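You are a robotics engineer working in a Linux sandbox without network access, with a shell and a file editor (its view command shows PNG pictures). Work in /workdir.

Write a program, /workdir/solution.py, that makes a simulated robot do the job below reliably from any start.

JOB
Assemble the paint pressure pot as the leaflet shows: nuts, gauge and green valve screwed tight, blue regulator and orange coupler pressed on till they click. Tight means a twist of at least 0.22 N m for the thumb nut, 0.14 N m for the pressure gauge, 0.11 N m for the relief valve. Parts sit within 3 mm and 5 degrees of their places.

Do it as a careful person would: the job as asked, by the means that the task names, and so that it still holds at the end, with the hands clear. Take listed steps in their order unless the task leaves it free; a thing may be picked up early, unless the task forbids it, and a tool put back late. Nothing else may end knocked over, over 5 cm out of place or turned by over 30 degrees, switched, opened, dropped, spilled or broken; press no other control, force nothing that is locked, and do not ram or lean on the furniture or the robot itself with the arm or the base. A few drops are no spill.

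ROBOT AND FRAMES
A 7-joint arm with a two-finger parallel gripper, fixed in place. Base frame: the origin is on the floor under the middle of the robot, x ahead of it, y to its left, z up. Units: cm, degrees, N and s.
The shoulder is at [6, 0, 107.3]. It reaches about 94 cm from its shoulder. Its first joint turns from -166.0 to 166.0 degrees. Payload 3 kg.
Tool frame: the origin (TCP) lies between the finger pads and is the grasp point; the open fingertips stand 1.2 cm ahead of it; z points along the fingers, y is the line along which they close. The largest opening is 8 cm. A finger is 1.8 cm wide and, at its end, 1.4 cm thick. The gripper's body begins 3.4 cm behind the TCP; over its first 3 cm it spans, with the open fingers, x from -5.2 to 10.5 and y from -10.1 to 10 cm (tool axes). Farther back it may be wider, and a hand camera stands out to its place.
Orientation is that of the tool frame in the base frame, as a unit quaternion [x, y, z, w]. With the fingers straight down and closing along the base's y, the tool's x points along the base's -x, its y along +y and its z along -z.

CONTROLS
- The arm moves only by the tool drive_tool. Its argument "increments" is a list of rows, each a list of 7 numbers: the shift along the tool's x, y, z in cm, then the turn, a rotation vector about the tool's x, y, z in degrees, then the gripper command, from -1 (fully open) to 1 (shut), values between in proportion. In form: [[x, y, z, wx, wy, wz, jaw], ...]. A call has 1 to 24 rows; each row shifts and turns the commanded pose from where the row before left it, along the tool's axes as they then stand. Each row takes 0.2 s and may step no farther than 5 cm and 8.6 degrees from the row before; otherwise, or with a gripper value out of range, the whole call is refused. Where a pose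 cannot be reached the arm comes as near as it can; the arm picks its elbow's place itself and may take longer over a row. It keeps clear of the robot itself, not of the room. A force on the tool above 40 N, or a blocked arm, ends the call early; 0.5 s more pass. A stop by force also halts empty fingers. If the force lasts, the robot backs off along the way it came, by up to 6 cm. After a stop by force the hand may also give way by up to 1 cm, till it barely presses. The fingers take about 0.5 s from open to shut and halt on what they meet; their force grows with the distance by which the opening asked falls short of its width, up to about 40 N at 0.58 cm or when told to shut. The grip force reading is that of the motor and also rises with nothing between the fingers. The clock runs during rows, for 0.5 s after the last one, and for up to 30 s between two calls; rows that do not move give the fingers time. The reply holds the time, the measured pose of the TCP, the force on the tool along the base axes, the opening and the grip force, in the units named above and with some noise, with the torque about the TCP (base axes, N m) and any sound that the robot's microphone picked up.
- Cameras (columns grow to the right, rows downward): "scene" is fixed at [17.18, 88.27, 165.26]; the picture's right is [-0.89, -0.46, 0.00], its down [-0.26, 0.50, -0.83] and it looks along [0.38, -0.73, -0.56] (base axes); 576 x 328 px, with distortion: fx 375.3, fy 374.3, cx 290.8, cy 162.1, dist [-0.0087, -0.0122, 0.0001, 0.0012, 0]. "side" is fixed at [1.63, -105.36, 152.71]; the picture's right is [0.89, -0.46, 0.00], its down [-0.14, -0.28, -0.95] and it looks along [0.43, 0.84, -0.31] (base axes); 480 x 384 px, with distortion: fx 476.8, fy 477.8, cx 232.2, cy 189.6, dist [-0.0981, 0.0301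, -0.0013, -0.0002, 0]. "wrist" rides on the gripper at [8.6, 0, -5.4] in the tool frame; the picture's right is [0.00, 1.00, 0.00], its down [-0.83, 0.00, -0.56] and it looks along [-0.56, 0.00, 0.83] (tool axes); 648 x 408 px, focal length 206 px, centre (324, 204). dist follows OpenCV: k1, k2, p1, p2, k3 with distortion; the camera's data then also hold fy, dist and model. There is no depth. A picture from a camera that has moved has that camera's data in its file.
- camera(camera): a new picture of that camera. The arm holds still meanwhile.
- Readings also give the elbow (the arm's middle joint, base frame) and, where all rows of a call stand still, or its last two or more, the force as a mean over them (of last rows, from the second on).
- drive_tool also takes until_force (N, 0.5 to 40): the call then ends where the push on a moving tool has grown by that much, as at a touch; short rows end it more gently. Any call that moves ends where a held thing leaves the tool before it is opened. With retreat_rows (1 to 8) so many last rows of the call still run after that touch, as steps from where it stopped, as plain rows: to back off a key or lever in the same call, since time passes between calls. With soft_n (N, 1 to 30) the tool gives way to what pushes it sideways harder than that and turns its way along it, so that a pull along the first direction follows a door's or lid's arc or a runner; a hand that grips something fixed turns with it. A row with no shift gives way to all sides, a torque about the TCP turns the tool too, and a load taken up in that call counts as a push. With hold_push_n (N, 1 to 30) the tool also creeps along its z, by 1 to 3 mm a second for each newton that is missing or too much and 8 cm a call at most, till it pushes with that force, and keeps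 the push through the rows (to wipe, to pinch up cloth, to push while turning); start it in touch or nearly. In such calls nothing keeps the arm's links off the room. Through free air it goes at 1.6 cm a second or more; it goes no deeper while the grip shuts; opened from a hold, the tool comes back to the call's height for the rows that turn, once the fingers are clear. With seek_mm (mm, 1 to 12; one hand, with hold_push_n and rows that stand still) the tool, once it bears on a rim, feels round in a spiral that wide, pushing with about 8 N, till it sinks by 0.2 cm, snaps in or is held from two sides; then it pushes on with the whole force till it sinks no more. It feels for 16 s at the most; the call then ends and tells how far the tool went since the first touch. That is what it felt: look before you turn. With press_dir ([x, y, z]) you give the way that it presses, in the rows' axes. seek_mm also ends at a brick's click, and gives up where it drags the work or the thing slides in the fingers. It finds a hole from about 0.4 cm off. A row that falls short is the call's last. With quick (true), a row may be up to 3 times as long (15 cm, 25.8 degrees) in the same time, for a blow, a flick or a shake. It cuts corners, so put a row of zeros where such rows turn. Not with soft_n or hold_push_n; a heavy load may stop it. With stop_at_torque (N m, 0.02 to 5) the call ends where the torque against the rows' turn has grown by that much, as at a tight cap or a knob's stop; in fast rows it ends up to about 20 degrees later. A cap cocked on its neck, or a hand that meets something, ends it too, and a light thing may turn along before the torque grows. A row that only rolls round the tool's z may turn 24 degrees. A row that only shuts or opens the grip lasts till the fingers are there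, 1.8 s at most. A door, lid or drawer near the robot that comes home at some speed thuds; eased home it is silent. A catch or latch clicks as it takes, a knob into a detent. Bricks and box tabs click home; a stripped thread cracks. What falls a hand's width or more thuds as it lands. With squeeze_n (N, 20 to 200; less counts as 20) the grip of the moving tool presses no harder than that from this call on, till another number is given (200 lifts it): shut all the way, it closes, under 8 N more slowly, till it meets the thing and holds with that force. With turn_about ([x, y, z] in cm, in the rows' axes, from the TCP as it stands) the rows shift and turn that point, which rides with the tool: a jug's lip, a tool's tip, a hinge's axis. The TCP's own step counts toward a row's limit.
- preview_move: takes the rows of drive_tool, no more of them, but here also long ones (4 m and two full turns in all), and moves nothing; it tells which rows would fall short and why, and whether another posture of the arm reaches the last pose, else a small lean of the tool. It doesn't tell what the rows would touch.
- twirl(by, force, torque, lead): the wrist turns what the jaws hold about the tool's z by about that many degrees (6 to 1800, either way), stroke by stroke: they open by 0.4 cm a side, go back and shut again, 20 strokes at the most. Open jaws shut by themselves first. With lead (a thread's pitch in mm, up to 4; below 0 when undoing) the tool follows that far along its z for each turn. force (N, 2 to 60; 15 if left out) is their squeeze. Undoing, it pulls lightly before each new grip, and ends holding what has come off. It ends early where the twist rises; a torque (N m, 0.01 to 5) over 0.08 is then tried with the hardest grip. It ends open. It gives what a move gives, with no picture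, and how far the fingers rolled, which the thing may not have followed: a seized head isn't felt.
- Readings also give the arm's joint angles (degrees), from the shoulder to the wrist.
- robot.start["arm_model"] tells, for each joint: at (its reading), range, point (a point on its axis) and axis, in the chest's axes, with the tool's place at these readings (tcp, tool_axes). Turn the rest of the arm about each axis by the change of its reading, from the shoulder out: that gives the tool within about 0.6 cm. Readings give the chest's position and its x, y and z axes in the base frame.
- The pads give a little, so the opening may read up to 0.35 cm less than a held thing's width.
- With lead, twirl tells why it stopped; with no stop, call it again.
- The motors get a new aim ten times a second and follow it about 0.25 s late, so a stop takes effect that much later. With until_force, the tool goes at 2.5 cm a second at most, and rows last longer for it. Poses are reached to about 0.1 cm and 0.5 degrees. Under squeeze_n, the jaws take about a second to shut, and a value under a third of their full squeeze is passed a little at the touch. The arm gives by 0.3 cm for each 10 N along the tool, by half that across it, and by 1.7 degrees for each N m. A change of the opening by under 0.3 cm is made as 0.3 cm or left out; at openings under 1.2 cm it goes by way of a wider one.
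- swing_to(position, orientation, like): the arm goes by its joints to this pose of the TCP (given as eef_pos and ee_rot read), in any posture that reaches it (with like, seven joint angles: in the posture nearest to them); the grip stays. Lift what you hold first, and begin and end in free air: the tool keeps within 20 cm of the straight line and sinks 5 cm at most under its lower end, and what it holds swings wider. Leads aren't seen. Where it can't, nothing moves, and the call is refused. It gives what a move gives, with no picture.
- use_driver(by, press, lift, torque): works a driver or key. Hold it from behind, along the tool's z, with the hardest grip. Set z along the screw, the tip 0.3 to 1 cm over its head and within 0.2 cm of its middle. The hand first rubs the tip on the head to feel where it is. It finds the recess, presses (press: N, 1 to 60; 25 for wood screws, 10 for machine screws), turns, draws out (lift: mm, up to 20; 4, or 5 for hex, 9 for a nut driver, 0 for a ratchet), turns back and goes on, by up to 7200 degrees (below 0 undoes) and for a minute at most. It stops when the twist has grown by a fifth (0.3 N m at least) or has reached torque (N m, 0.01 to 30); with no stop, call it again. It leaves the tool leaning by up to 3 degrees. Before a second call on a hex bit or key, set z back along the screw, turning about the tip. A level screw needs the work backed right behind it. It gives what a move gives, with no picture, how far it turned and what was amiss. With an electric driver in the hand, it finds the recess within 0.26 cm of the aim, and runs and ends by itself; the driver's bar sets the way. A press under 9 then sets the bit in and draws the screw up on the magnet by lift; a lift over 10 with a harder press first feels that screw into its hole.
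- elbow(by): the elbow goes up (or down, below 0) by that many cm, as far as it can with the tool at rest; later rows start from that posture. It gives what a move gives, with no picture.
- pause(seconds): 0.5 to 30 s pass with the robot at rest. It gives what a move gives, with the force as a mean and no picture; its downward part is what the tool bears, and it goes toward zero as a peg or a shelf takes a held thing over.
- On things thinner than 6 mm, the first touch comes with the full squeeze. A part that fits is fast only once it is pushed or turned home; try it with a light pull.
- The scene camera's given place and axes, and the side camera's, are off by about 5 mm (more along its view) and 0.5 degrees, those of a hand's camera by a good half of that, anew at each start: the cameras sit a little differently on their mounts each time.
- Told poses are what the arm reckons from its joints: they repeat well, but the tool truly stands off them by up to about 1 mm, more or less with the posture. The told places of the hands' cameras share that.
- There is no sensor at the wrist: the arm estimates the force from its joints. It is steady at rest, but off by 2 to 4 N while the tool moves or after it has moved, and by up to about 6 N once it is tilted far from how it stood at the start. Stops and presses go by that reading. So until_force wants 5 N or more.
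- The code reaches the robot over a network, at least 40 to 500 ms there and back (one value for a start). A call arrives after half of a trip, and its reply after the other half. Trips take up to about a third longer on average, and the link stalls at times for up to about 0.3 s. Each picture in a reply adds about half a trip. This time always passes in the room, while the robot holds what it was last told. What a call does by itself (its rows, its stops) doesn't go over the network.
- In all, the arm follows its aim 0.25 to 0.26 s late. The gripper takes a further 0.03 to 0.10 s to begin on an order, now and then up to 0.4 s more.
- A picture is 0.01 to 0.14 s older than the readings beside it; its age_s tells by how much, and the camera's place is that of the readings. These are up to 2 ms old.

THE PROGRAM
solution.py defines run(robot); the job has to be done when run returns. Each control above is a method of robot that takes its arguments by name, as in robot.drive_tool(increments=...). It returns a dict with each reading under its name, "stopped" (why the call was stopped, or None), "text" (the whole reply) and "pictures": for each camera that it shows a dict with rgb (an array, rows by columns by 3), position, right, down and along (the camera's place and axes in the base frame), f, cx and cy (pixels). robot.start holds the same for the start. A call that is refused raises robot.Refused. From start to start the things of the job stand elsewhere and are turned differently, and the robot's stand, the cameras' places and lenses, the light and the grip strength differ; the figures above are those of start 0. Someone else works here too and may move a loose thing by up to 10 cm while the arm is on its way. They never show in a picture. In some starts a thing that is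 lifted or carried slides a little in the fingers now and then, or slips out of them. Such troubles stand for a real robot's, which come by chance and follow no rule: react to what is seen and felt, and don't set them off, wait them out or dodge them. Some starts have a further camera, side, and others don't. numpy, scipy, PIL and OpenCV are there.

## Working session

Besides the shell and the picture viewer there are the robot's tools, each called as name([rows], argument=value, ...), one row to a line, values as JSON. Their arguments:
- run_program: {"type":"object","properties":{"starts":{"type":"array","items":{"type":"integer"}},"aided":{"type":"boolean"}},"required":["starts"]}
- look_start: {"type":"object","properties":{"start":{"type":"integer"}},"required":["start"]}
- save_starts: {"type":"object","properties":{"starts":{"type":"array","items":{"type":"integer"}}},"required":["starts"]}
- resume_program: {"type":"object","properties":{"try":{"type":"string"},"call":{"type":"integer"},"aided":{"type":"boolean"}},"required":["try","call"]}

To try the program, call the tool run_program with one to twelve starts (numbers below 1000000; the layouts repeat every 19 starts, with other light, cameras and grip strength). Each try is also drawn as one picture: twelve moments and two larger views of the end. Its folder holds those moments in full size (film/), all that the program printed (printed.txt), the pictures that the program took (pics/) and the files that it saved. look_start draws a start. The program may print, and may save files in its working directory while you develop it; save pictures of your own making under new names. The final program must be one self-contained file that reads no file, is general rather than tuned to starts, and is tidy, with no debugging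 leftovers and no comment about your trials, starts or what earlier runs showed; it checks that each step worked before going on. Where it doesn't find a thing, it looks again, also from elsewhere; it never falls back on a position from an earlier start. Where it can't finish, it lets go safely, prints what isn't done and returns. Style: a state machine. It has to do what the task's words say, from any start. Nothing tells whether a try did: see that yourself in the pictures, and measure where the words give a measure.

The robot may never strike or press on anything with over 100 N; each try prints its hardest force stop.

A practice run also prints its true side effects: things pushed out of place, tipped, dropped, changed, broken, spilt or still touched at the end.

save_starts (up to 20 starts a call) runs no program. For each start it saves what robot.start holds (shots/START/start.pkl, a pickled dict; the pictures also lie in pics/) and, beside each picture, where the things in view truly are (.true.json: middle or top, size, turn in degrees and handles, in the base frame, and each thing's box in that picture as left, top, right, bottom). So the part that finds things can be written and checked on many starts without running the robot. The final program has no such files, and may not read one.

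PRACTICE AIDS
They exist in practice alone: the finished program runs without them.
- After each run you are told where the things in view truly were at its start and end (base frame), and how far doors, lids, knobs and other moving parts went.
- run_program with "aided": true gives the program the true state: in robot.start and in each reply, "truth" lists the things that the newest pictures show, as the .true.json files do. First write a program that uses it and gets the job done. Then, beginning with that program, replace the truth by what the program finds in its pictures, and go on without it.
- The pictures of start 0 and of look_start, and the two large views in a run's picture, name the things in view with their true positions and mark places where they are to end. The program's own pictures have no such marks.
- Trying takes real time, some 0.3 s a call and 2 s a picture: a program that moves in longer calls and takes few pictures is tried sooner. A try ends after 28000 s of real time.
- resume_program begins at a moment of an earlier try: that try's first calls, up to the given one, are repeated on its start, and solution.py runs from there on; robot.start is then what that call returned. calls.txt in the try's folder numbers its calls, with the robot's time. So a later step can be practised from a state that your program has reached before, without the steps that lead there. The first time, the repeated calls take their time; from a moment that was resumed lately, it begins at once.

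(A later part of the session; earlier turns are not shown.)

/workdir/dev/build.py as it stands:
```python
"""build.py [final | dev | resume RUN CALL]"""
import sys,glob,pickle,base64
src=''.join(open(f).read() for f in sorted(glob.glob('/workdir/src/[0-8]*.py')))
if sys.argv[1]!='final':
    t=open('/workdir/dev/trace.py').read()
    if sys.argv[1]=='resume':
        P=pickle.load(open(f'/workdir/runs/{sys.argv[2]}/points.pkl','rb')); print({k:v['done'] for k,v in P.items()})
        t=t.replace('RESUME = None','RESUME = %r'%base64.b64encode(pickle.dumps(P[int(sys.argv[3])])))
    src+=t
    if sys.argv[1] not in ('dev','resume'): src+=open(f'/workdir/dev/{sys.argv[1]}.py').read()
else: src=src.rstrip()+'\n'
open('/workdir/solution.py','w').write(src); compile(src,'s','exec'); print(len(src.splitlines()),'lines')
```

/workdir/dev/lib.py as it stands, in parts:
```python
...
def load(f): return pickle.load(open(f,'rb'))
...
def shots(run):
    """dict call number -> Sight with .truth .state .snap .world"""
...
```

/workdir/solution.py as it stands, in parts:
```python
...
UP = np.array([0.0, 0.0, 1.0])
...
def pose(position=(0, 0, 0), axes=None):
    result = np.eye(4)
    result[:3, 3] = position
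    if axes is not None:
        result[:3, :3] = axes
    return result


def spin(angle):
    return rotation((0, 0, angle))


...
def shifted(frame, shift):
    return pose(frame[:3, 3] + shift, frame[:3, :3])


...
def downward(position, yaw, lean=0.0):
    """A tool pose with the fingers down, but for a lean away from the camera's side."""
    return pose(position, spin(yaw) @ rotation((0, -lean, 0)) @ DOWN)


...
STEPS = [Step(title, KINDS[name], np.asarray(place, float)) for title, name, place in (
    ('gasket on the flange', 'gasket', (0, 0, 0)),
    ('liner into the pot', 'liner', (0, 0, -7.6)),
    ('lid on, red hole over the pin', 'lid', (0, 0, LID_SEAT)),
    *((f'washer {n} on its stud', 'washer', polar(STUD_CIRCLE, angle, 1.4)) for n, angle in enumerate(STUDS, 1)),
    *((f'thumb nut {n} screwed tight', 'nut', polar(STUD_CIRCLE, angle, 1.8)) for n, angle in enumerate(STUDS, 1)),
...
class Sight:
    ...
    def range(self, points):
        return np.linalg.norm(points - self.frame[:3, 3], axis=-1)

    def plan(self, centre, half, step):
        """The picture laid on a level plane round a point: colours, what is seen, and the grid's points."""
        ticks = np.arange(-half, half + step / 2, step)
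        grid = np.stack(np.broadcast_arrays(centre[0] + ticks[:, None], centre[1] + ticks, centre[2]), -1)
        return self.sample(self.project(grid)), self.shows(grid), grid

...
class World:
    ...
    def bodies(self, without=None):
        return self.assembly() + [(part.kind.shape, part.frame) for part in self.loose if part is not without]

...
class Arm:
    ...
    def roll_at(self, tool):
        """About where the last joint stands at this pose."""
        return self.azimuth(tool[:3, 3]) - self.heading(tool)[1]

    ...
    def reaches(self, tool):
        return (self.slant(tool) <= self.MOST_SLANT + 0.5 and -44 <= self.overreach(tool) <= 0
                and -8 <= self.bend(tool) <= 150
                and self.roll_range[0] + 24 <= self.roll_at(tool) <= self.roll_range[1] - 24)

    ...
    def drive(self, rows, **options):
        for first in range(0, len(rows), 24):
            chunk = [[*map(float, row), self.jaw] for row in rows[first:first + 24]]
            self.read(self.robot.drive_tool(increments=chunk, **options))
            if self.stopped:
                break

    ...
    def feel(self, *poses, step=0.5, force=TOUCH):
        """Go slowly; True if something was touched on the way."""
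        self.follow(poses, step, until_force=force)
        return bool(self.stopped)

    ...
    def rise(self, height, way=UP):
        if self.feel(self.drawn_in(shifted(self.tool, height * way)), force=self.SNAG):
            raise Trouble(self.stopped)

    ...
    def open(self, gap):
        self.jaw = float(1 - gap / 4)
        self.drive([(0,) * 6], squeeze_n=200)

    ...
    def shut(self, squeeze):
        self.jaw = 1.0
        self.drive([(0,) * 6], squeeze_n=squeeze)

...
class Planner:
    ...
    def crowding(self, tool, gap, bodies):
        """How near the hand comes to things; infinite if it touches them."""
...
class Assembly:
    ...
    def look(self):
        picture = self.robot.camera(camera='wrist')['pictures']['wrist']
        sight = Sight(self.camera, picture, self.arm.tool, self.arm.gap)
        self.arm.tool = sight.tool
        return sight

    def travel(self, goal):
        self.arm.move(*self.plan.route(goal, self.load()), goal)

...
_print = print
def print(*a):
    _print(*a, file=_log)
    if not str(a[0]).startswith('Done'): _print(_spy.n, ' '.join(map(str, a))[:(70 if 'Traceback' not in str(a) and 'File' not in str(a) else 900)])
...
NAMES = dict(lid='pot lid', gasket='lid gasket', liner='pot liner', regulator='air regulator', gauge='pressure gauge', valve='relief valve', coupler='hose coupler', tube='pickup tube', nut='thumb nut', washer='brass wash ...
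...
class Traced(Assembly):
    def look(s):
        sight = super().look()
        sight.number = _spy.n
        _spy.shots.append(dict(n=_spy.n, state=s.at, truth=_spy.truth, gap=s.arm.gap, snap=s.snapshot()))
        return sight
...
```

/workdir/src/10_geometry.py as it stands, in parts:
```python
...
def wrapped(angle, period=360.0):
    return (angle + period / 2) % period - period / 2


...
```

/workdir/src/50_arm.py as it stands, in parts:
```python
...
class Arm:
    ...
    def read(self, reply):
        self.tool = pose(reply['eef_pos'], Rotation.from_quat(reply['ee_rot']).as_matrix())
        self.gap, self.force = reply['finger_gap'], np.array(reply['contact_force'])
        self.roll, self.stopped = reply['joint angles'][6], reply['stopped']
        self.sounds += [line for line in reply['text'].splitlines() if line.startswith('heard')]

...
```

```bash
cd /workdir; grep "pause\|j1.00 squeeze\|until_force=7" runs/029_start154/log.txt | sed 's/ d\[[^]]*\] r\[[^]]*\]//' | cut -c1-170; sed -n 395,412p runs/026_start154/log.txt | cut -c1-220
```

```text
       #477 t1024 drive n14 j0.00 until_force=7 -> [68.45, 6.54, 111.46] F [1.0, 0.8, 1.3] M [-0.1, 0.07, 0.04] gap 3.96 J7 -162.3 
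       #478 t1025 drive n1 j1.00 squeeze_n=200 -> [68.45, 6.54, 111.46] F [0.2, -0.2, 1.8] M [-0.15, 0.05, -0.08] gap 3.02 J7 -162.3 
       #479 t1026 pause n1 j0.00 seconds=0.5 -> [68.44, 6.54, 111.45] F [0.1, -0.5, 1.5] M [0.14, -0.05, 0.03] gap 3.02 J7 -162.4 
       #481 t1028 pause n1 j0.00 seconds=0.5 -> [68.44, 6.54, 111.45] F [2.2, 1.4, 1.3] M [-0.05, 0.12, 0.56] gap 3.02 J7 -162.0 
       #489 t1045 drive n14 j0.00 until_force=7 -> [56.25, 13.52, 111.39] F [0.9, 1.6, 0.8] M [-0.34, 0.22, 0.24] gap 4.03 J7 73.5 
       #490 t1046 drive n1 j1.00 squeeze_n=200 -> [56.27, 13.56, 111.43] F [5.0, 3.5, 2.5] M [-0.34, 0.41, 0.21] gap 2.99 J7 73.4 
       #491 t1048 pause n1 j0.00 seconds=0.5 -> [56.27, 13.56, 111.43] F [5.6, 3.4, 2.6] M [-0.22, 0.42, 0.29] gap 2.99 J7 73.2 
       #493 t1050 pause n1 j0.00 seconds=0.5 -> [56.27, 13.55, 111.42] F [-0.4, 3.7, 2.8] M [-0.33, 0.75, 0.41] gap 2.99 J7 74.3 
       #495 t1052 pause n1 j0.00 seconds=0.5 -> [56.27, 13.55, 111.41] F [4.3, 4.3, 1.2] M [-0.29, 0.8, 0.35] gap 2.99 J7 75.2 
       #497 t1055 pause n1 j0.00 seconds=0.5 -> [56.27, 13.54, 111.4] F [2.8, 4.8, 0.5] M [-0.23, -0.13, 0.37] gap 2.99 J7 76.1 
       #499 t1058 pause n1 j0.00 seconds=0.5 -> [56.28, 13.54, 111.39] F [2.5, 4.4, 0.6] M [-0.28, 0.65, 0.37] gap 2.99 J7 77.0 
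       #501 t1060 pause n1 j0.00 seconds=0.5 -> [56.28, 13.53, 111.38] F [-3.1, 0.5, 4.2] M [-0.16, 0.52, 0.43] gap 2.99 J7 78.1 
       #503 t1062 pause n1 j0.00 seconds=0.5 -> [56.28, 13.55, 111.37] F [2.2, 1.0, 0.5] M [-0.19, -0.18, 0.48] gap 2.99 J7 79.1 
       #505 t1065 pause n1 j0.00 seconds=0.5 -> [56.28, 13.54, 111.37] F [2.7, -1.5, -0.3] M [0.06, -0.13, 0.52] gap 2.99 J7 80.1 
       #507 t1068 pause n1 j0.00 seconds=0.5 -> [56.28, 13.54, 111.36] F [4.6, -0.6, -0.7] M [-0.06, -0.03, 0.43] gap 2.99 J7 81.0 
       #509 t1070 pause n1 j0.00 seconds=0.5 -> [56.28, 13.53, 111.35] F [2.4, 0.0, 0.4] M [-0.1, 0.55, 0.4] gap 2.99 J7 82.0 
       #511 t1073 pause n1 j0.00 seconds=0.5 -> [56.28, 13.53, 111.36] F [0.7, 1.3, 2.0] M [-0.23, 0.52, 0.45] gap 2.99 J7 82.9 
       #513 t1075 pause n1 j0.00 seconds=0.5 -> [56.28, 13.53, 111.37] F [-3.8, -0.2, 2.5] M [0.0, -0.39, 0.49] gap 2.99 J7 83.9 
       #515 t1078 pause n1 j0.00 seconds=0.5 -> [56.28, 13.52, 111.36] F [-2.7, -2.2, 1.7] M [0.21, -0.42, 0.53] gap 2.99 J7 84.8 
       #517 t1080 pause n1 j0.00 seconds=0.5 -> [56.28, 13.51, 111.35] F [-0.3, -1.5, 1.6] M [0.13, 0.53, 0.44] gap 2.99 J7 85.8 
       #519 t1083 pause n1 j0.00 seconds=0.5 -> [56.28, 13.5, 111.36] F [-2.2, -0.9, -0.3] M [0.04, -0.43, 0.44] gap 3.02 J7 86.9 
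       #526 t1097 drive n14 j0.00 until_force=7 -> [56.25, -0.46, 111.43] F [1.6, 1.1, 2.1] M [-0.02, 0.22, 0.23] gap 4.0 J7 -59.8 
       #527 t1098 drive n1 j1.00 squeeze_n=200 -> [56.27, -0.5, 111.44] F [0.8, -2.3, 4.1] M [0.31, 0.61, 0.12] gap 3.06 J7 -59.7 
       #528 t1099 pause n1 j0.00 seconds=0.5 -> [56.27, -0.5, 111.44] F [5.0, -2.8, 2.2] M [0.18, 0.53, -0.05] gap 3.06 J7 -59.6 
       #530 t1102 pause n1 j0.00 seconds=0.5 -> [56.28, -0.5, 111.43] F [-1.6, -0.1, 4.3] M [0.19, 0.27, 0.33] gap 3.06 J7 -59.0 
       #537 t1113 drive n14 j0.16 until_force=7 -> [55.66, 6.59, 113.99] F [0.9, 0.3, 2.0] M [-0.1, 0.05, 0.18] gap 3.38 J7 -23.0 
       #538 t1114 drive n1 j1.00 squeeze_n=200 -> [55.64, 6.62, 113.99] F [0.4, 1.3, 1.9] M [-0.05, 0.1, 0.12] gap 2.48 J7 -23.3 
       #539 t1115 pause n1 j0.00 seconds=0.5 -> [55.64, 6.61, 113.99] F [0.3, 1.5, 1.9] M [-0.05, 0.11, 0.12] gap 2.48 J7 -23.3 
       #541 t1118 pause n1 j0.00 seconds=0.5 -> [55.64, 6.62, 113.99] F [0.6, -0.3, 1.7] M [-0.02, 0.0, 0.5] gap 2.48 J7 -22.8 
       #548 t1129 drive n14 j-0.21 until_force=7 -> [62.68, 10.58, 114.44] F [0.4, -1.4, 1.5] M [0.07, 0.05, 0.19] gap 4.86 J7 -39.6 
       #549 t1130 drive n1 j1.00 squeeze_n=200 -> [62.6, 10.66, 114.45] F [-0.6, 0.8, 4.5] M [-0.03, 0.02, 0.2] gap 3.85 J7 -39.6 
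       #550 t1132 pause n1 j0.00 seconds=0.5 -> [62.6, 10.66, 114.45] F [-0.6, 0.9, 4.6] M [-0.03, 0.0, 0.2] gap 3.85 J7 -39.6 
       #552 t1134 pause n1 j0.00 seconds=0.5 -> [62.6, 10.66, 114.45] F [-0.8, 1.6, 3.1] M [0.06, 0.01, 0.47] gap 3.85 J7 -39.2 
       #238 t493 drive n1 d[0. 0. 0.] r[0. 0. 0.] j-0.12 squeeze_n=200 -> [56.15, 13.59, 111.38] F [1.6, 1.2, 0.1] M [-0.09, 0.1, 0.0] gap 4.54 J7 106.3 
       #239 t496 drive n12 d[0. 0. 0.] r[   0.    0. -288.] j-0.12 -> [56.36, 13.4, 111.48] F [-0.5, -1.0, 0.5] M [0.06, -0.06, 0.08] gap 4.54 J7 -181.7 
       #240 t497 drive n1 d[ 0.03 -0.02  0.1 ] r[-0.  0.  0.] j-0.12 -> [56.36, 13.4, 111.38] F [0.2, -1.2, 1.7] M [0.1, 0.03, 0.13] gap 4.54 J7 -181.2 
       #241 t499 drive n1 d[0. 0. 0.] r[0. 0. 0.] j1.00 squeeze_n=20 -> [56.28, 13.72, 111.36] F [-2.0, 6.5, 0.7] M [-0.06, 0.02, 0.04] gap 3.02 J7 -181.0 
       #242 t503 drive n12 d[0. 0. 0.] r[  0.   0. 288.] j1.00 stop_at_torque=0.35 -> [56.17, 13.58, 111.28] F [-6.7, 3.2, 1.3] M [-0.12, 0.24, 0.1] gap 3.02 J7 106.1 
       #243 t505 drive n1 d[0. 0. 0.] r[0. 0. 0.] j-0.12 squeeze_n=200 -> [56.17, 13.58, 111.28] F [1.2, 0.4, 1.5] M [-0.02, 0.15, 0.08] gap 4.54 J7 106.3 
       #244 t508 drive n12 d[0. 0. 0.] r[   0.    0. -288.] j-0.12 -> [56.39, 13.43, 111.37] F [0.4, 0.2, 0.6] M [-0.04, 0.03, -0.01] gap 4.54 J7 -181.5 
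       #245 t509 drive n1 d[-0.01 -0.    0.09] r[-0. -0. -0.] j-0.12 -> [56.37, 13.43, 111.26] F [0.8, 0.2, 1.6] M [-0.04, 0.07, 0.01] gap 4.54 J7 -180.9 
       #246 t511 drive n1 d[0. 0. 0.] r[0. 0. 0.] j1.00 squeeze_n=20 -> [56.28, 13.73, 111.28] F [-2.3, 5.9, 0.2] M [0.08, -0.04, 0.0] gap 3.02 J7 -181.0 
       #247 t512 drive n4 d[0. 0. 0.] r[ 0.  0. 77.] j1.00 stop_at_torque=0.35 -> [56.46, 13.66, 111.24] F [3.0, 6.0, 3.4] M [-0.22, 0.12, 0.16] gap 3.02 J7 -104.0 
== tighten thumb nut 2 screwed tight (after #247, t 512, cpu 22)
       #248 t514 drive n1 d[0. 0. 0.] r[0. 0. 0.] j-0.12 squeeze_n=200 -> [56.46, 13.66, 111.24] F [1.0, 0.8, 3.5] M [-0.21, 0.1, 0.14] gap 4.54 J7 -103.9 
       #249 t515 drive n1 d[0. 0. 0.] r[0. 0. 0.] j-0.12 -> [56.46, 13.66, 111.25] F [1.0, 0.8, 3.5] M [-0.21, 0.11, 0.14] gap 4.54 J7 -103.9 
       #250 t516 drive n1 d[0.16 0.18 0.  ] r[ 0. -0.  0.] j-0.12 -> [56.32, 13.22, 111.23] F [0.3, 1.8, 0.0] M [-0.24, 0.1, 0.05] gap 4.54 J7 -104.3 
       #251 t532 twirl n1 d[0 0 0] r[0 0 0] j0.00 by=240 force=15 torque=0.38 lead=1.25 -> [56.12, 13.55, 111.2] F [-1.0, 1.5, 1.5] M [-0.2, -0.05, 0.04] gap 4.64 J7 -21.0 the twist at the wrist rose to the torque asked 
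== release thumb nut 2 screwed tight (after #251, t 532, cpu 22)
       #252 t533 drive n1 d[0. 0. 0.] r[0. 0. 0.] j-0.12 squeeze_n=200 -> [56.12, 13.55, 111.2] F [-0.9, 1.5, 1.5] M [-0.19, -0.05, 0.03] gap 4.64 J7 -21.0 
       #253 t536 drive n9 d[-0.01 -0.02 -4.5 ] r[-0.  0. -0.] j-0.12 until_force=13 -> [56.04, 13.57, 115.7] F [0.3, 1.6, -1.0] M [-0.07, 0.17, 0.02] gap 4.64 J7 -21.1 
```

```bash
cd /workdir; cat > dev/probe.py <<'EOF'


def _probe(s):
    arm, w = s.arm, s.world
    for st in STEPS:
        k = st.kind
        if not k.thread: continue
        seat = w.seat(st)
        def yaw():
            s.look(); P = [t for t in _spy.truth if 'pot lid' in t['name']]
            T = min((t for t in _spy.truth if NAMES[k.name] in t['name']), key=lambda t: np.linalg.norm(t['centre'] - seat[:3, 3]))
            return T['yaw'] - P[0]['yaw']
        opts = [(max(s.plan.crowding(t @ pose(axes=spin(a)), k.width + 0.3 * (a == 0), w.bodies()) for a in (-40, -20, 0, 12)) + 0.02 * abs(arm.roll_at(t) + 40), t) for t in (downward(seat[:3, 3] + (k.grip + 0.2) * UP, y) for y in range(0, 360, 10)) if arm.reaches(t)]
        c, tool = min(opts, key=cheapest)
        if c == np.inf: print('no room', st.title); continue
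        arm.open(k.width + 0.9); s.travel(shifted(tool, 4 * UP)); a = yaw()
        if arm.feel(tool, step=0.3): print('met'); arm.rise(4); continue
        arm.shut(200); r0 = arm.roll; M = []; a1 = yaw()
        for d, n in ((-4, 10), (3, 16)):
            for i in range(n):
                arm.drive([(0, 0, 0, 0, 0, d), (0,) * 6, (0,) * 6]); rep = s.robot.pause(seconds=0.5); M.append(f"{arm.roll - r0:.0f}:{rep['moment'][2]:.2f}")
            M.append(f'| true {yaw() - a1:.0f} |')
        arm.open(k.width + 0.9); arm.rise(4)
        _print(st.title, a1 - a, ' '.join(M))
Traced.finish = _probe
EOF
python3 dev/build.py resume 026_start154 471 >/dev/null; cat dev/probe.py >> solution.py
```

```text
(no output)
```

resume_program(try="026_start154", call=471, aided=true)

```text
start 154: the program ran to its end; ended at 1011 s after 1 calls; force stops 0; side effects: none; picture: runs/030_start154/film.png
truly, at the start (base frame, cm): lid gasket middle [75.0, -27.3, 98.7], turned -90.0 degrees; pot liner middle [64.0, -13.0, 102.3], turned -90.0 degrees; pot lid middle [72.5, 38.0, 99.9], turned -90.0 degrees; brass washer middle [51.5, 43.5, 98.5], turned -90.0 degrees; brass washer middle [51.5, 36.5, 98.5], turned -90.0 degrees; brass washer middle [51.5, 29.5, 98.5], turned -90.0 degrees; pickup tube middle [60.5, -26.0, 104.8], turned -90.0 degrees; thumb nut middle [57.5, 43.3, 98.9], turned -90.0 degrees; thumb nut middle [57.5, 36.3, 98.9], turned -90.0 degrees; thumb nut middle [57.5, 29.3, 98.9], turned -90.0 degrees; pressure gauge middle [52.0, -25.0, 99.8], turned -90.0 degrees; relief valve middle [52.0, -18.5, 99.6], turned -90.0 degrees; air regulator middle [52.0, -32.0, 100.2], turned -90.0 degrees; hose coupler middle [52.0, -12.5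, 99.4], turned -90.0 degrees; pressure pot body middle [60.5, 6.5, 103.6], turned -90.0 degrees; leaflet middle [83.7, 6.5, 115.4], turned -90.0 degrees
truly, at the end (base frame, cm): pot lid middle [60.3, 6.6, 109.7], turned -90.0 degrees; brass washer middle [56.4, -0.4, 108.4], turned -44.0 degrees; brass washer middle [68.4, 6.7, 108.4], turned -89.0 degrees; pickup tube middle [60.2, 6.6, 107.4], turned -32.0 degrees; thumb nut middle [56.5, -0.5, 109.9], turned -41.0 degrees; thumb nut middle [56.4, 13.7, 109.9], turned 33.0 degrees; thumb nut middle [68.6, 6.6, 109.9], turned -21.0 degrees; pressure gauge middle [62.7, 10.6, 112.2], turned 16.0 degrees; relief valve middle [55.6, 6.6, 112.0], turned -60.0 degrees; air regulator middle [62.7, 2.5, 112.7], turned -131.0 degrees; hose coupler middle [60.2, 6.6, 115.4], turned -90.0 degrees; pressure pot body middle [60.3, 6.6, 103.6], turned -90.0 degrees; leaflet middle [83.7, 6.5, 115.4], turned -90.0 degrees; pressure pot work board middle [70.0, 6.5, 97.0], turned -90.0 degrees
472 no room thumb nut 1 screwed tight
472 no room thumb nut 2 screwed tight
472 no room thumb nut 3 screwed tight
472 no room green relief valve screwed tight
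472 no room pressure gauge screwed tight
calls 472 t 1011 cpu 2
```

```bash
cd /workdir; sed -i 's/k.width + 0.3 \* (a == 0), w.bodies())/k.width + 0.9 * (a == 0), [b for b in w.bodies() if not (b[0] is k.shape and apart(b[1], seat) < 1)])/' dev/probe.py; python3 dev/build.py resume 026_start154 471 >/dev/null; cat dev/probe.py >> solution.py
```

```text
(no output)
```

resume_program(try="026_start154", call=471, aided=true)

```text
start 154: the program ran to its end; ended at 1330 s after 249 calls; force stops 0; side effects: none; picture: runs/031_start154/film.png
truly, at the start (base frame, cm): lid gasket middle [75.0, -27.3, 98.7], turned -90.0 degrees; pot liner middle [64.0, -13.0, 102.3], turned -90.0 degrees; pot lid middle [72.5, 38.0, 99.9], turned -90.0 degrees; brass washer middle [51.5, 43.5, 98.5], turned -90.0 degrees; brass washer middle [51.5, 36.5, 98.5], turned -90.0 degrees; brass washer middle [51.5, 29.5, 98.5], turned -90.0 degrees; pickup tube middle [60.5, -26.0, 104.8], turned -90.0 degrees; thumb nut middle [57.5, 43.3, 98.9], turned -90.0 degrees; thumb nut middle [57.5, 36.3, 98.9], turned -90.0 degrees; thumb nut middle [57.5, 29.3, 98.9], turned -90.0 degrees; pressure gauge middle [52.0, -25.0, 99.8], turned -90.0 degrees; relief valve middle [52.0, -18.5, 99.6], turned -90.0 degrees; air regulator middle [52.0, -32.0, 100.2], turned -90.0 degrees; hose coupler middle [52.0, -12.5, 99.4], turned -90.0 degrees; pressure pot body middle [60.5, 6.5, 103.6], turned -90.0 degrees; leaflet middle [83.7, 6.5, 115.4], turned -90.0 degrees
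truly, at the end (base frame, cm): pot lid middle [60.3, 6.6, 109.7], turned -90.0 degrees; brass washer middle [56.4, -0.4, 108.4], turned -45.0 degrees; brass washer middle [56.3, 13.6, 108.4], turned -136.0 degrees; brass washer middle [68.4, 6.7, 108.4], turned -89.0 degrees; pickup tube middle [60.2, 6.6, 107.4], turned -32.0 degrees; thumb nut middle [56.5, -0.5, 109.9], turned -38.0 degrees; thumb nut middle [56.4, 13.7, 109.9], turned 32.0 degrees; thumb nut middle [68.6, 6.6, 109.9], turned -21.0 degrees; pressure gauge middle [62.7, 10.6, 112.2], turned 15.0 degrees; relief valve middle [55.6, 6.6, 112.0], turned -60.0 degrees; air regulator middle [62.7, 2.5, 112.7], turned -131.0 degrees; hose coupler middle [60.2, 6.6, 115.4], turned -90.0 degrees; pressure pot body middle [60.3, 6.6, 103.6], turned -90.0 degrees; leaflet middle [83.7, 6.5, 115.4], turned -90.0 degrees; pressure pot work board middle [70.0, 6.5, 97.0], turned -90.0 degrees
472 no room thumb nut 1 screwed tight
thumb nut 2 screwed tight 0.0 -4:0.23 -8:0.23 -12:0.22 -16:0.15 -20:0.25 -24:0.20 -28:0.18 -32:0.24 -36:0.18 -40:0.21 | true 39 | -37:0.20 -34:0.11 -31:0.10 -28:0.14 -25:0.12 -22:0.16 -19:0.14 -16:0.26 -13:0.20 -10:0.17 -8:0.23 -4:0.29 -2:0.08 1:0.23 4:0.28 8:0.21 | true -1 |
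thumb nut 3 screwed tight 0.0 -4:0.22 -8:0.20 -12:-0.12 -16:0.09 -20:-0.08 -23:-0.07 -28:-0.02 -31:0.04 -36:0.06 -39:0.09 | true 39 | -36:0.06 -34:0.14 -31:0.12 -28:0.07 -25:0.15 -22:0.16 -18:0.04 -16:0.00 -13:-0.13 -10:0.24 -7:-0.10 -4:0.00 -2:0.35 2:-0.09 5:0.16 8:0.00 | true 3 |
green relief valve screwed tight 0.0 -4:-0.10 -8:0.06 -12:0.09 -16:0.12 -20:0.10 -24:0.20 -28:0.12 -32:0.14 -36:0.14 -40:0.08 | true 40 | -37:0.09 -34:0.01 -31:-0.06 -28:0.10 -25:0.10 -22:0.13 -19:0.21 -16:0.23 -13:0.29 -10:0.28 -8:0.28 -4:0.31 -2:0.38 1:0.57 4:0.55 7:0.38 | true 0 |
pressure gauge screwed tight 0.0 -4:-0.08 -8:-0.08 -12:-0.02 -16:-0.11 -20:-0.10 -24:-0.02 -28:-0.03 -32:0.06 -36:0.03 -40:0.07 | true 40 | -37:0.06 -34:0.24 -31:0.26 -28:0.24 -25:0.19 -23:0.24 -19:0.20 -16:0.18 -14:0.27 -10:0.15 -8:0.20 -5:0.36 -2:0.22 1:0.61 3:0.87 7:0.67 | true -1 |
calls 720 t 1330 cpu 4
```

```bash
cd /workdir; grep -c heard runs/031_start154/log.txt; cat > dev/t16.py <<'EOF'
"""true angle past whole turns of each threaded part"""
exec(open('/workdir/dev/lib.py').read())
R={}
for run in sorted(glob.glob('/workdir/runs/0[1-9][0-9]_*')):
    if not os.path.exists(run+'/shots.pkl') or run<'/workdir/runs/019' or (len(sys.argv)>1 and sys.argv[1] not in run): continue
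    S=load(run+'/shots.pkl'); last=None
    for d in S:
        if d['state']=='carry': last=d
        if d['state']=='verify' and last is not None and d['snap']['goal'] is not None and last['snap']['done']==d['snap']['done']:
            c=d['snap']['goal'][:2,3]
            def rel(d,name):
                T=[t for t in d['truth'] if name in t['name'] and np.linalg.norm(t['centre'][:2]-c)<1]; P=[t for t in d['truth'] if 'pot lid' in t['name']]
                return T[0]['yaw']-P[0]['yaw'] if T and P else None
            for name in ('thumb nut','relief valve','pressure gauge'):
                a,b=rel(last,name),rel(d,name)
                if a is not None and b is not None: R.setdefault(name,[]).append(int(wrapped(a-b)))
            last=None
for k,v in R.items(): print(k,sorted(v))
EOF
python3 dev/t16.py; tail -3 runs/026_start154/calls.txt; grep -m2 twirl runs/026_start154/calls.txt
```

```text
0
thumb nut [11, 12, 12, 12, 14, 14, 14, 16, 16, 16, 16, 16, 16, 16, 17, 17, 18, 18, 18, 19, 19, 20, 20, 21, 21, 22, 22, 23, 23, 23, 24, 24, 25, 25, 25, 25, 25, 26, 26, 26, 27, 27, 27, 27, 28, 29, 30, 31, 32, 33, 38, 55, 121]
relief valve [-10, -9, -2, -1, -1, -1, -1, -1, -1, 0, 0, 0, 0, 0, 0, 0, 0, 1, 1, 1, 3, 8, 9]
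pressure gauge [-5, -4, -4, -4, -4, -3, -3, -3, -2, -2, -2, -2, -2, -1, -1, -1, -1, -1, -1, 0, 0, 0, 0, 0]
471 1009.7 s camera
472 1012.3 s drive_tool
473 1015.5 s drive_tool
192 397.6 s twirl
251 532.2 s twirl
```

```bash
cd /workdir; sed -i "s/R.setdefault(name,\[\]).append(int(wrapped(a-b)))/R.setdefault(os.path.basename(run),[]).append(name.split()[1][0]+str(int(wrapped(a-b))))/; s/print(k,sorted(v))/print(k,*v)/" dev/t16.py; python3 dev/t16.py; grep -rl "twirl" runs/*/printed.txt | head; grep -h "rolled" -r runs/*/printed.txt | head -20 | cut -c1-400
```

```text
019_start57 n23 n12 n18 v0 g-3
019_start58 n25 n16 n14 v-2 g0
019_start59 n25 n14 n17 v0 g-3
019_start61 n38 n16 n21 v0 g-1
019_start62 n22 n11 n16 v0 g-5
019_start63 n26 n12 n24 v-1 g0
019_start64 n27 n17 n32 v-1 g0
019_start65 n121 n12 n16 v-10 g-1
021_start66 n55 g0
021_start67 n22 v3 g-2
021_start68 n29 v8 g-4
021_start69 n23 v0 g-2
021_start70 n27 g-1
021_start71 n26 v9
022_start72 n33 v1 g-2
022_start73 n27 v1 g-4
022_start74 n27 v-1 g-1
022_start75 n26 v0 g-4
022_start76 n30 v0 g-4
026_start109 n23 n21 n18 v-1 g-3
026_start119 n18 n14 n16 v1 g-1
026_start131 n25 n24 n20 v-9 g0
026_start134 n25 n19 n20 v-1 g-1
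026_start154 n25 n16 n28 v0 g-2
026_start77 n31 n19 n16 v-1 g-2
    [ 56.28  18.43 111.79] [ 1.7  0.7 -0.9] [0.06, 0.31, -0.04] 4.7 0.0 242.5 None ['mean force: [1.65, 0.75, -0.9]', 'fingers rolled: 360.0', 'strokes: 3']
    [ 56.31  18.43 111.64] [0.4 0.5 0. ] [0.16, 0.12, -0.05] 4.62 0.1 271.6 None ['mean force: [0.21, 0.83, -0.01]', 'fingers rolled: 360.0', 'strokes: 3']
    [ 56.25  18.49 111.5 ] [ 1.4 -1.7  0.2] [0.31, 0.16, -0.13] 4.62 0.1 300.4 None ['mean force: [0.92, -1.65, 0.13]', 'fingers rolled: 360.0', 'strokes: 3']
    [ 56.08  18.49 111.4 ] [1.2 0.  1.6] [0.17, 0.09, -0.08] 4.74 0.1 329.2 None ['mean force: [1.09, -0.06, 1.45]', 'fingers rolled: 360.0', 'strokes: 3']
    [ 56.06  18.55 111.29] [1.4 0.2 0. ] [0.2, 0.21, -0.05] 4.74 0.1 358.4 None ['mean force: [1.3, 0.09, -0.08]', 'fingers rolled: 360.0', 'strokes: 3']
    [ 56.08  18.63 111.18] [ 0.3 -0.7 -0.8] [0.25, 0.03, 0.0] 4.74 0.0 387.2 None ['mean force: [-0.04, -0.52, -0.41]', 'fingers rolled: 360.0', 'strokes: 3']
    [ 56.08  18.55 111.21] [0.2 0.8 0. ] [0.13, 0.39, -0.02] 4.74 0.0 399.7 the twist at the wrist rose to the torque asked for ['mean force: [0.11, 0.76, -0.04]', 'fingers rolled: 2.0', 'strokes: 2']
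fingers rolled: 2.0
    [ 56.09  18.54 111.25] [1.9 0.9 0.3] [-0.09, 0.32, 0.0] 4.7 0.1 413.5 the twist at the wrist rose to the torque asked for ['mean force: [2.07, 0.88, 0.35]', 'fingers rolled: 2.0', 'strokes: 2']
    [ 56.14  18.52 111.27] [0.5 0.2 1. ] [0.07, 0.12, 0.0] 4.7 0.1 427.0 the twist at the wrist rose to the torque asked for ['mean force: [0.54, 0.34, 0.99]', 'fingers rolled: 1.0', 'strokes: 2']
    [ 56.17  18.46 111.27] [1.2 0.  1.5] [0.04, 0.25, 0.04] 4.62 0.1 440.8 the twist at the wrist rose to the torque asked for ['mean force: [1.34, 0.09, 1.51]', 'fingers rolled: 1.0', 'strokes: 2']
    [ 56.28  18.33 111.27] [ 1.2 -0.4 -0.8] [0.18, 0.31, 0.08] 4.62 0.0 458.7 None ['mean force: [1.11, -0.31, -0.82]', 'fingers rolled: 90.0', 'strokes: 2']
    [ 56.71  17.79 111.33] [1.3 0.  0.8] [0.08, 0.31, 0.01] 4.88 0.0 487.3 the twist at the wrist rose to the torque asked for ['mean force: [1.89, 0.0, 0.78]', 'fingers rolled: 81.0', 'strokes: 2']
    [ 57.17  16.75 111.09] [0.2 0.7 1.2] [0.02, 0.16, -0.09] 0.0 22.5 505.9 the grip shut on nothing ['mean force: [0.21, 0.78, 1.22]', 'fingers rolled: 10.0', 'strokes: 1']
    [ 57.17  16.75 111.09] [0.1 0.8 1.3] [-0.01, 0.15, -0.07] 0.0 0.1 511.6 the jaws are shut, and hold nothing ['mean force: [0.2, 0.84, 1.28]', 'fingers rolled: 0.0', 'strokes: 0']
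    [ 56.3   18.42 111.66] [0.6 0.9 0.3] [0.15, 0.2, 0.08] 4.62 0.0 271.6 None ['mean force: [0.63, 0.88, 0.42]', 'fingers rolled: 180.0', 'strokes: 3']
    [ 56.    11.93 114.05] [0.7 0.8 1.2] [0.14, 0.17, -0.11] 3.81 0.1 380.1 None ['mean force: [0.76, 0.96, 1.16]', 'fingers rolled: 120.0', 'strokes: 3']
    [ 56.    11.97 113.95] [ 0.9 -0.4  0.7] [0.12, 0.34, 0.03] 3.81 0.0 397.3 None ['mean force: [0.41, -0.53, 0.7]', 'fingers rolled: 120.0', 'strokes: 3']
    [ 56.04  12.02 113.95] [-0.5 -1.3 -1.2] [0.12, -0.02, -0.11] 3.92 0.0 422.8 the twist at the wrist rose to the torque asked for ['mean force: [-0.42, -1.32, -1.26]', 'fingers rolled: 101.0', 'strokes: 4']
    [ 55.86  11.97 113.95] [ 1.2 -0.5  0. ] [0.18, 0.29, -0.01] 3.85 0.1 440.9 None ['mean force: [1.19, -0.43, -0.13]', 'fingers rolled: 120.0', 'strokes: 3']
```

```bash
cd /workdir && ls && wc -l src/* && cat dev/build.py && cat src/10_geometry.py
```

```text
dev
pics
runs
shots
solution.py
src
src_019
src_021
start0
v
  203 src/10_geometry.py
  139 src/20_shapes.py
  357 src/30_vision.py
  209 src/40_world.py
  160 src/50_arm.py
  240 src/60_plan.py
  635 src/70_machine.py
 1943 total
"""build.py [final | dev | resume RUN CALL]"""
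import sys,glob,pickle,base64
src=''.join(open(f).read() for f in sorted(glob.glob('/workdir/src/[0-8]*.py')))
if sys.argv[1]!='final':
    t=open('/workdir/dev/trace.py').read()
    if sys.argv[1]=='resume':
        P=pickle.load(open(f'/workdir/runs/{sys.argv[2]}/points.pkl','rb')); print({k:v['done'] for k,v in P.items()})
        t=t.replace('RESUME = None','RESUME = %r'%base64.b64encode(pickle.dumps(P[int(sys.argv[3])])))
    src+=t
    if sys.argv[1] not in ('dev','resume'): src+=open(f'/workdir/dev/{sys.argv[1]}.py').read()
else: src=src.rstrip()+'\n'
open('/workdir/solution.py','w').write(src); compile(src,'s','exec'); print(len(src.splitlines()),'lines')
"""Assemble the paint pressure pot, guided by the wrist camera and by touch.

Every part is modelled as a few coloured cylinders. Those models are fitted to the edges in the
pictures (on the board, in the hand and on the pot) and also keep the hand clear of obstacles.
Units are cm, degrees and N; a pose is a 4 x 4 matrix.
"""
import itertools
import math
from collections import Counter, namedtuple
from dataclasses import dataclass
from enum import Enum, auto

import cv2
import numpy as np
from scipy.spatial.transform import Rotation

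UP = np.array([0.0, 0.0, 1.0])
DOWN = np.diag([-1.0, 1.0, -1.0])   # tool axes with the fingers straight down


# ---------------------------------------------------------------- poses

def rotation(vector):
    """Rotation matrix for a rotation vector in degrees."""
    return cv2.Rodrigues(np.radians(np.asarray(vector, float)))[0]


def rotation_vector(matrix):
    return Rotation.from_matrix(matrix).as_rotvec(degrees=True)


def pose(position=(0, 0, 0), axes=None):
    result = np.eye(4)
    result[:3, 3] = position
    if axes is not None:
        result[:3, :3] = axes
    return result


def spin(angle):
    return rotation((0, 0, angle))


def inverse(frame):
    return pose(-frame[:3, 3] @ frame[:3, :3], frame[:3, :3].T)


def carried(frame, points):
    """Points given in a frame, in the coordinates of that frame's parent."""
    return np.asarray(points, float) @ frame[:3, :3].T + frame[:3, 3]


def shifted(frame, shift):
    return pose(frame[:3, 3] + shift, frame[:3, :3])


def polar(radius, angle, height=0.0):
    return np.array([radius * math.cos(math.radians(angle)), radius * math.sin(math.radians(angle)), height])


def bearing(vector):
    return math.degrees(math.atan2(vector[1], vector[0]))


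def downward(position, yaw, lean=0.0):
    """A tool pose with the fingers down, but for a lean away from the camera's side."""
    return pose(position, spin(yaw) @ rotation((0, -lean, 0)) @ DOWN)


def unit(vector):
    return vector / (np.linalg.norm(vector) + 1e-12)


def tilt(frame):
    return math.degrees(math.acos(np.clip(frame[2, 2], -1, 1)))


def levelled(frame):
    return pose(frame[:3, 3], spin(bearing((frame[0, 0] + frame[1, 1], frame[1, 0] - frame[0, 1]))))


def wrapped(angle, period=360.0):
    return (angle + period / 2) % period - period / 2


def apart(first, second):
    """Level distance between two poses."""
    return float(np.linalg.norm(first[:2, 3] - second[:2, 3]))


# ---------------------------------------------------------------- shapes

RED, ORANGE, BRASS, GREEN, BLUE, BLACK, STEEL, WHITE, SHADE = range(9)
MIRROR = 9      # takes on the colour of its surroundings
UNKNOWN = -1    # hides what is behind it, but is not looked for


def solid(colour, radius, low, high, bore=0.0, at=(0, 0)):
    return [(at[0], at[1], radius, bore, low, high, colour)]


def circle_of(angles, distance, colour, radius, low, high):
    return sum((solid(colour, radius, low, high, at=polar(distance, angle)) for angle in angles), [])


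class Shape:
    """A body made of cylinders and tubes that stand along its own z axis; its true outline is within slack of theirs."""

    def __init__(self, solids, slack=0.1):
        self.solids, self.slack = list(solids), slack
        table = np.array(self.solids, float)
        self.centre, self.radius, self.bore = table[:, :2], table[:, 2], table[:, 3]
        self.low, self.high, self.colour = table[:, 4], table[:, 5], table[:, 6].astype(int)
        self.extent = (np.linalg.norm(self.centre, axis=1) + self.radius).max()
        self.large = self.extent > 4
        self.height = self.high.max()
        self.middle = UP * (self.height + self.low.min()) / 2
        self.size = math.hypot(self.extent, self.height - self.middle[2])   # radius of a ball round it

    def cast(self, eye, rays):
        """For each ray from the eye, how far it goes till it meets a solid, and which one that is."""
        start = eye[:2] - self.centre
        square = np.maximum((rays[:, :2] ** 2).sum(1), 1e-12)[:, None]
        nearest = -(rays[:, :2] @ start.T) / square
        miss = (start ** 2).sum(1) / square - nearest ** 2
        outer, inner = self.radius ** 2 / square - miss, self.bore ** 2 / square - miss
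        chord, hole = np.sqrt(np.maximum(outer, 0)), np.sqrt(np.maximum(inner, 0))
        climb = np.where(np.abs(rays[:, 2:]) < 1e-9, 1e-9, rays[:, 2:])
        at_low, at_high = (self.low - eye[2]) / climb, (self.high - eye[2]) / climb
        enter = np.maximum(np.minimum(at_low, at_high), nearest - chord)
        enter = np.where(np.abs(enter - nearest) < hole, nearest + hole, enter)
        leave = np.minimum(np.maximum(at_low, at_high), nearest + chord)
        depth = np.where((outer > 0) & (enter < leave) & (enter > 0), enter, np.inf)
        index = depth.argmin(1)
        return depth[np.arange(len(rays)), index], index

    def contour(self, eye, spacing):
        """Points and tangents on the rims and on the sides as seen from the eye, with their solids."""
        pieces = []
        for index, (x, y, outer, bore, low, high, colour) in enumerate(self.solids):
            if colour == UNKNOWN:
                continue
            for radius in (outer, bore) if bore else (outer,):
                count = int(np.clip(2 * math.pi * radius / spacing, 10, 110))
                angles = np.arange(count) * 2 * math.pi / count
                cos, sin, zero = np.cos(angles), np.sin(angles), np.zeros(count)
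                for height in (low, high) if high - low > 0.03 else (high,):
                    pieces.append([x + radius * cos, y + radius * sin, zero + height, -sin, cos, zero, zero + index])
            distance = math.hypot(eye[0] - x, eye[1] - y)
            count = min(int((high - low) / spacing), 24)
            if distance > outer and count:
                heights, zero = low + (np.arange(count) + 0.5) / count * (high - low), np.zeros(count)
                for side in (-1, 1):
                    angle = math.atan2(eye[1] - y, eye[0] - x) + side * math.acos(outer / distance)
                    pieces.append([zero + x + outer * math.cos(angle), zero + y + outer * math.sin(angle),
                                   heights, zero, zero, zero + 1, zero + index])
        table = np.hstack(pieces).T
        return table[:, :3], table[:, 3:6], table[:, 6].astype(int)

    def distance(self, points):
        """How far each point is from the body; below zero inside it."""
        radial = np.linalg.norm(points[:, None, :2] - self.centre, axis=2)
        across = np.maximum(radial - self.radius, np.where(self.bore > 0, self.bore - radial, -np.inf))
        along = np.maximum(self.low - points[:, 2:], points[:, 2:] - self.high)
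        outside = np.hypot(np.maximum(across, 0), np.maximum(along, 0))
        return (outside + np.minimum(np.maximum(across, along), 0))[:, self.colour != SHADE].min(1)

    def marks(self):
        """For each colour that stands out, how wide it is and where its middle lies."""
        for colour in set(self.colour) - {MIRROR, STEEL, SHADE, UNKNOWN}:
            own = self.colour == colour
            bulk = (self.radius ** 2 * (self.high - self.low))[own]
            yield colour, self.radius[own].max(), UP * np.average((self.low + self.high)[own] / 2, weights=bulk)

    def lowest(self, frame):
        """The height of the body's lowest point at a pose; its foot counts, though the edge is rounded."""
        return min(carried(frame, self.skin())[:, 2].min(), frame[2, 3])

    def core(self):
        """Points well inside the outline, however the body is seen."""
        return self.skin() * (0.6, 0.6, 1)

    def skin(self, spacing=1.5):
        """Points spread over the outside of the body."""
        points = []
        for x, y, radius, _, low, high, _ in self.solids:
            for height in np.linspace(low, high, 2 + int((high - low) / spacing)):
                points += [polar(radius, angle, height) + (x, y, 0)
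                           for angle in np.linspace(0, 360, 6 + int(2 * math.pi * radius / spacing), endpoint=False)]
        return np.array(points)


class Box:
    """A block between two corners; it only serves as an obstacle."""

    def __init__(self, low, high):
        self.middle, self.half = np.add(high, low) / 2, np.subtract(high, low) / 2

    def distance(self, points):
        beyond = np.abs(points - self.middle) - self.half
        return np.linalg.norm(np.maximum(beyond, 0), axis=1) + np.minimum(beyond.max(1), 0)
```

```bash
cd /workdir && cat src/50_arm.py
```

```text
# ---------------------------------------------------------------- the arm

class Trouble(Exception):
    """A step did not go as it should."""


class Arm:
    """Turns poses into rows for the robot, and keeps its latest readings."""

    STEP, TURN, ROLL = 4.0, 8.2, 24.0       # the most in one row: shift, turn, and a roll alone
    TOUCH, LIGHT_TOUCH = 7, 5               # forces that stop a move
    SNAG, SHOVE = 13, 32                    # the same, allowing for a part's weight and for the pot's friction
    MOST_SLANT = 56                         # of the tool against the vertical

    def __init__(self, robot):
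        self.robot, self.jaw, self.sounds = robot, -1.0, []
        self.read(robot.start)
        model = robot.start['arm_model']
        shoulder, elbow, wrist = (np.array(model['point'][index]) for index in (1, 3, 5))
        along = np.array(model['tool_axes'][2])
        self.shoulder = shoulder + robot.start['chest position']
        self.wrist_back = (model['tcp'] - wrist) @ along
        self.wrist_aside = np.linalg.norm(np.cross(model['tcp'] - wrist, along))
        self.upper_arm, self.forearm = np.linalg.norm(elbow - shoulder), np.linalg.norm(wrist - elbow)
        self.roll_range = model['range'][6]

    def read(self, reply):
        self.tool = pose(reply['eef_pos'], Rotation.from_quat(reply['ee_rot']).as_matrix())
        self.gap, self.force = reply['finger_gap'], np.array(reply['contact_force'])
        self.roll, self.stopped = reply['joint angles'][6], reply['stopped']
        self.sounds += [line for line in reply['text'].splitlines() if line.startswith('heard')]

    @property
    def empty(self):
        """Whether the jaws have closed on nothing."""
        return self.gap < 0.15

    def azimuth(self, point):
        return bearing(point - self.shoulder)

    def heading(self, tool):
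        """The tool's lean as a rotation vector, and its yaw, which does not jump within the wrist's range."""
        axis = np.cross(-UP, tool[:3, 2])
        lean = unit(axis) * math.degrees(math.atan2(np.linalg.norm(axis), -tool[2, 2]))
        middle = self.azimuth(tool[:3, 3]) - np.mean(self.roll_range)
        return lean, middle + wrapped(bearing(rotation(-lean) @ -tool[:3, 0]) - middle)

    def roll_at(self, tool):
        """About where the last joint stands at this pose."""
        return self.azimuth(tool[:3, 3]) - self.heading(tool)[1]

    def slant(self, tool):
        return 180 - tilt(tool)

    def wrist(self, tool):
        """From the shoulder to the middle of the wrist, at this pose."""
        along = tool[:3, 2]
        back = tool[:3, 3] - self.wrist_back * along - self.shoulder
        return back - self.wrist_aside * unit(back - (back @ along) * along)

    def overreach(self, tool):
        """By how much the pose lies beyond the arm's reach."""
        return np.linalg.norm(self.wrist(tool)) - (self.upper_arm + self.forearm - 1.3)

    def bend(self, tool):
        """About how far the tool is bent against the line from the elbow to the wrist."""
        wrist = self.wrist(tool)
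        length = np.linalg.norm(wrist)
        cosine = (self.forearm ** 2 + length ** 2 - self.upper_arm ** 2) / (2 * self.forearm * length)
        return math.degrees(math.acos(unit(wrist) @ tool[:3, 2]) - math.acos(min(cosine, 1)))

    def reaches(self, tool):
        return (self.slant(tool) <= self.MOST_SLANT + 0.5 and -44 <= self.overreach(tool) <= 0
                and -8 <= self.bend(tool) <= 150
                and self.roll_range[0] + 24 <= self.roll_at(tool) <= self.roll_range[1] - 24)

    def drawn_in(self, tool):
        """The pose, brought toward the shoulder at the same height till it is within reach."""
        inward = polar(-0.5, self.azimuth(tool[:3, 3]))
        for _ in range(80):
            if self.overreach(tool) > 0:
                tool = shifted(tool, inward)
        return tool

    def between(self, start, goal, step):
        """Poses from the start to the goal, one for each row."""
        (lean, yaw), (goal_lean, goal_yaw) = self.heading(start), self.heading(goal)
        shift = goal[:3, 3] - start[:3, 3]
        count = max(1, math.ceil(np.linalg.norm(shift) / step),
                    math.ceil((np.linalg.norm(goal_lean - lean) + abs(goal_yaw - yaw)) / self.TURN))
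        return [pose(start[:3, 3] + share * shift,
                     rotation(lean + share * (goal_lean - lean)) @ spin(yaw + share * (goal_yaw - yaw)) @ DOWN)
                for share in np.arange(1, count + 1) / count]

    def drive(self, rows, **options):
        for first in range(0, len(rows), 24):
            chunk = [[*map(float, row), self.jaw] for row in rows[first:first + 24]]
            self.read(self.robot.drive_tool(increments=chunk, **options))
            if self.stopped:
                break

    def follow(self, poses, step=STEP, **options):
        """Go through the poses, starting from the measured one."""
        path = [self.tool]
        for goal in poses:
            path += self.between(path[-1], goal, step)
        moves = [inverse(before) @ after for before, after in zip(path, path[1:])]
        self.drive([(*move[:3, 3], *rotation_vector(move[:3, :3])) for move in moves], **options)

    def move(self, *poses, step=STEP, **options):
        """Go through free air; anything that stops the tool is trouble."""
        self.follow(poses, step, **options)
        if self.stopped or np.linalg.norm(self.tool[:3, 3] - poses[-1][:3, 3]) > 1.5:
            raise Trouble(self.stopped or 'the arm fell short')

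    def feel(self, *poses, step=0.5, force=TOUCH):
        """Go slowly; True if something was touched on the way."""
        self.follow(poses, step, until_force=force)
        return bool(self.stopped)

    def creep(self, place):
        """Go to a place close by on the same level, as exactly as the play in the joints allows."""
        for _ in range(5):
            error = (place - self.tool[:3, 3]) * (1, 1, 0)
            if np.linalg.norm(error) > 0.06:
                self.move(shifted(self.tool, 0.8 * error))

    def rise(self, height, way=UP):
        if self.feel(self.drawn_in(shifted(self.tool, height * way)), force=self.SNAG):
            raise Trouble(self.stopped)

    def turn(self, angle, **options):
        """Roll round the tool's own axis; above zero it turns a screw in."""
        count = max(1, math.ceil(abs(angle) / self.ROLL))
        self.drive([(0, 0, 0, 0, 0, angle / count)] * count, **options)

    def open(self, gap):
        self.jaw = float(1 - gap / 4)
        self.drive([(0,) * 6], squeeze_n=200)

    def let_go(self, least=0.0):
        """Open the jaws enough to free whatever they may be pressing on."""
        self.open(float(np.clip(self.gap + PLAY * (self.jaw == 1), least, 8)))

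    def wait(self):
        self.drive([(0,) * 6] * 3)

    def shut(self, squeeze):
        self.jaw = 1.0
        self.drive([(0,) * 6], squeeze_n=squeeze)

    def seek(self):
        """Feel round for the hole under what is held."""
        self.drive([(0,) * 6] * 4, hold_push_n=4, seek_mm=3, press_dir=[float(part) for part in -self.tool[2, :3]])

    def twirl(self, angle, thread):
        self.read(self.robot.twirl(by=angle, force=15, torque=thread.torque, lead=10 * thread.pitch))
        self.jaw = float(1 - self.gap / 4)
```

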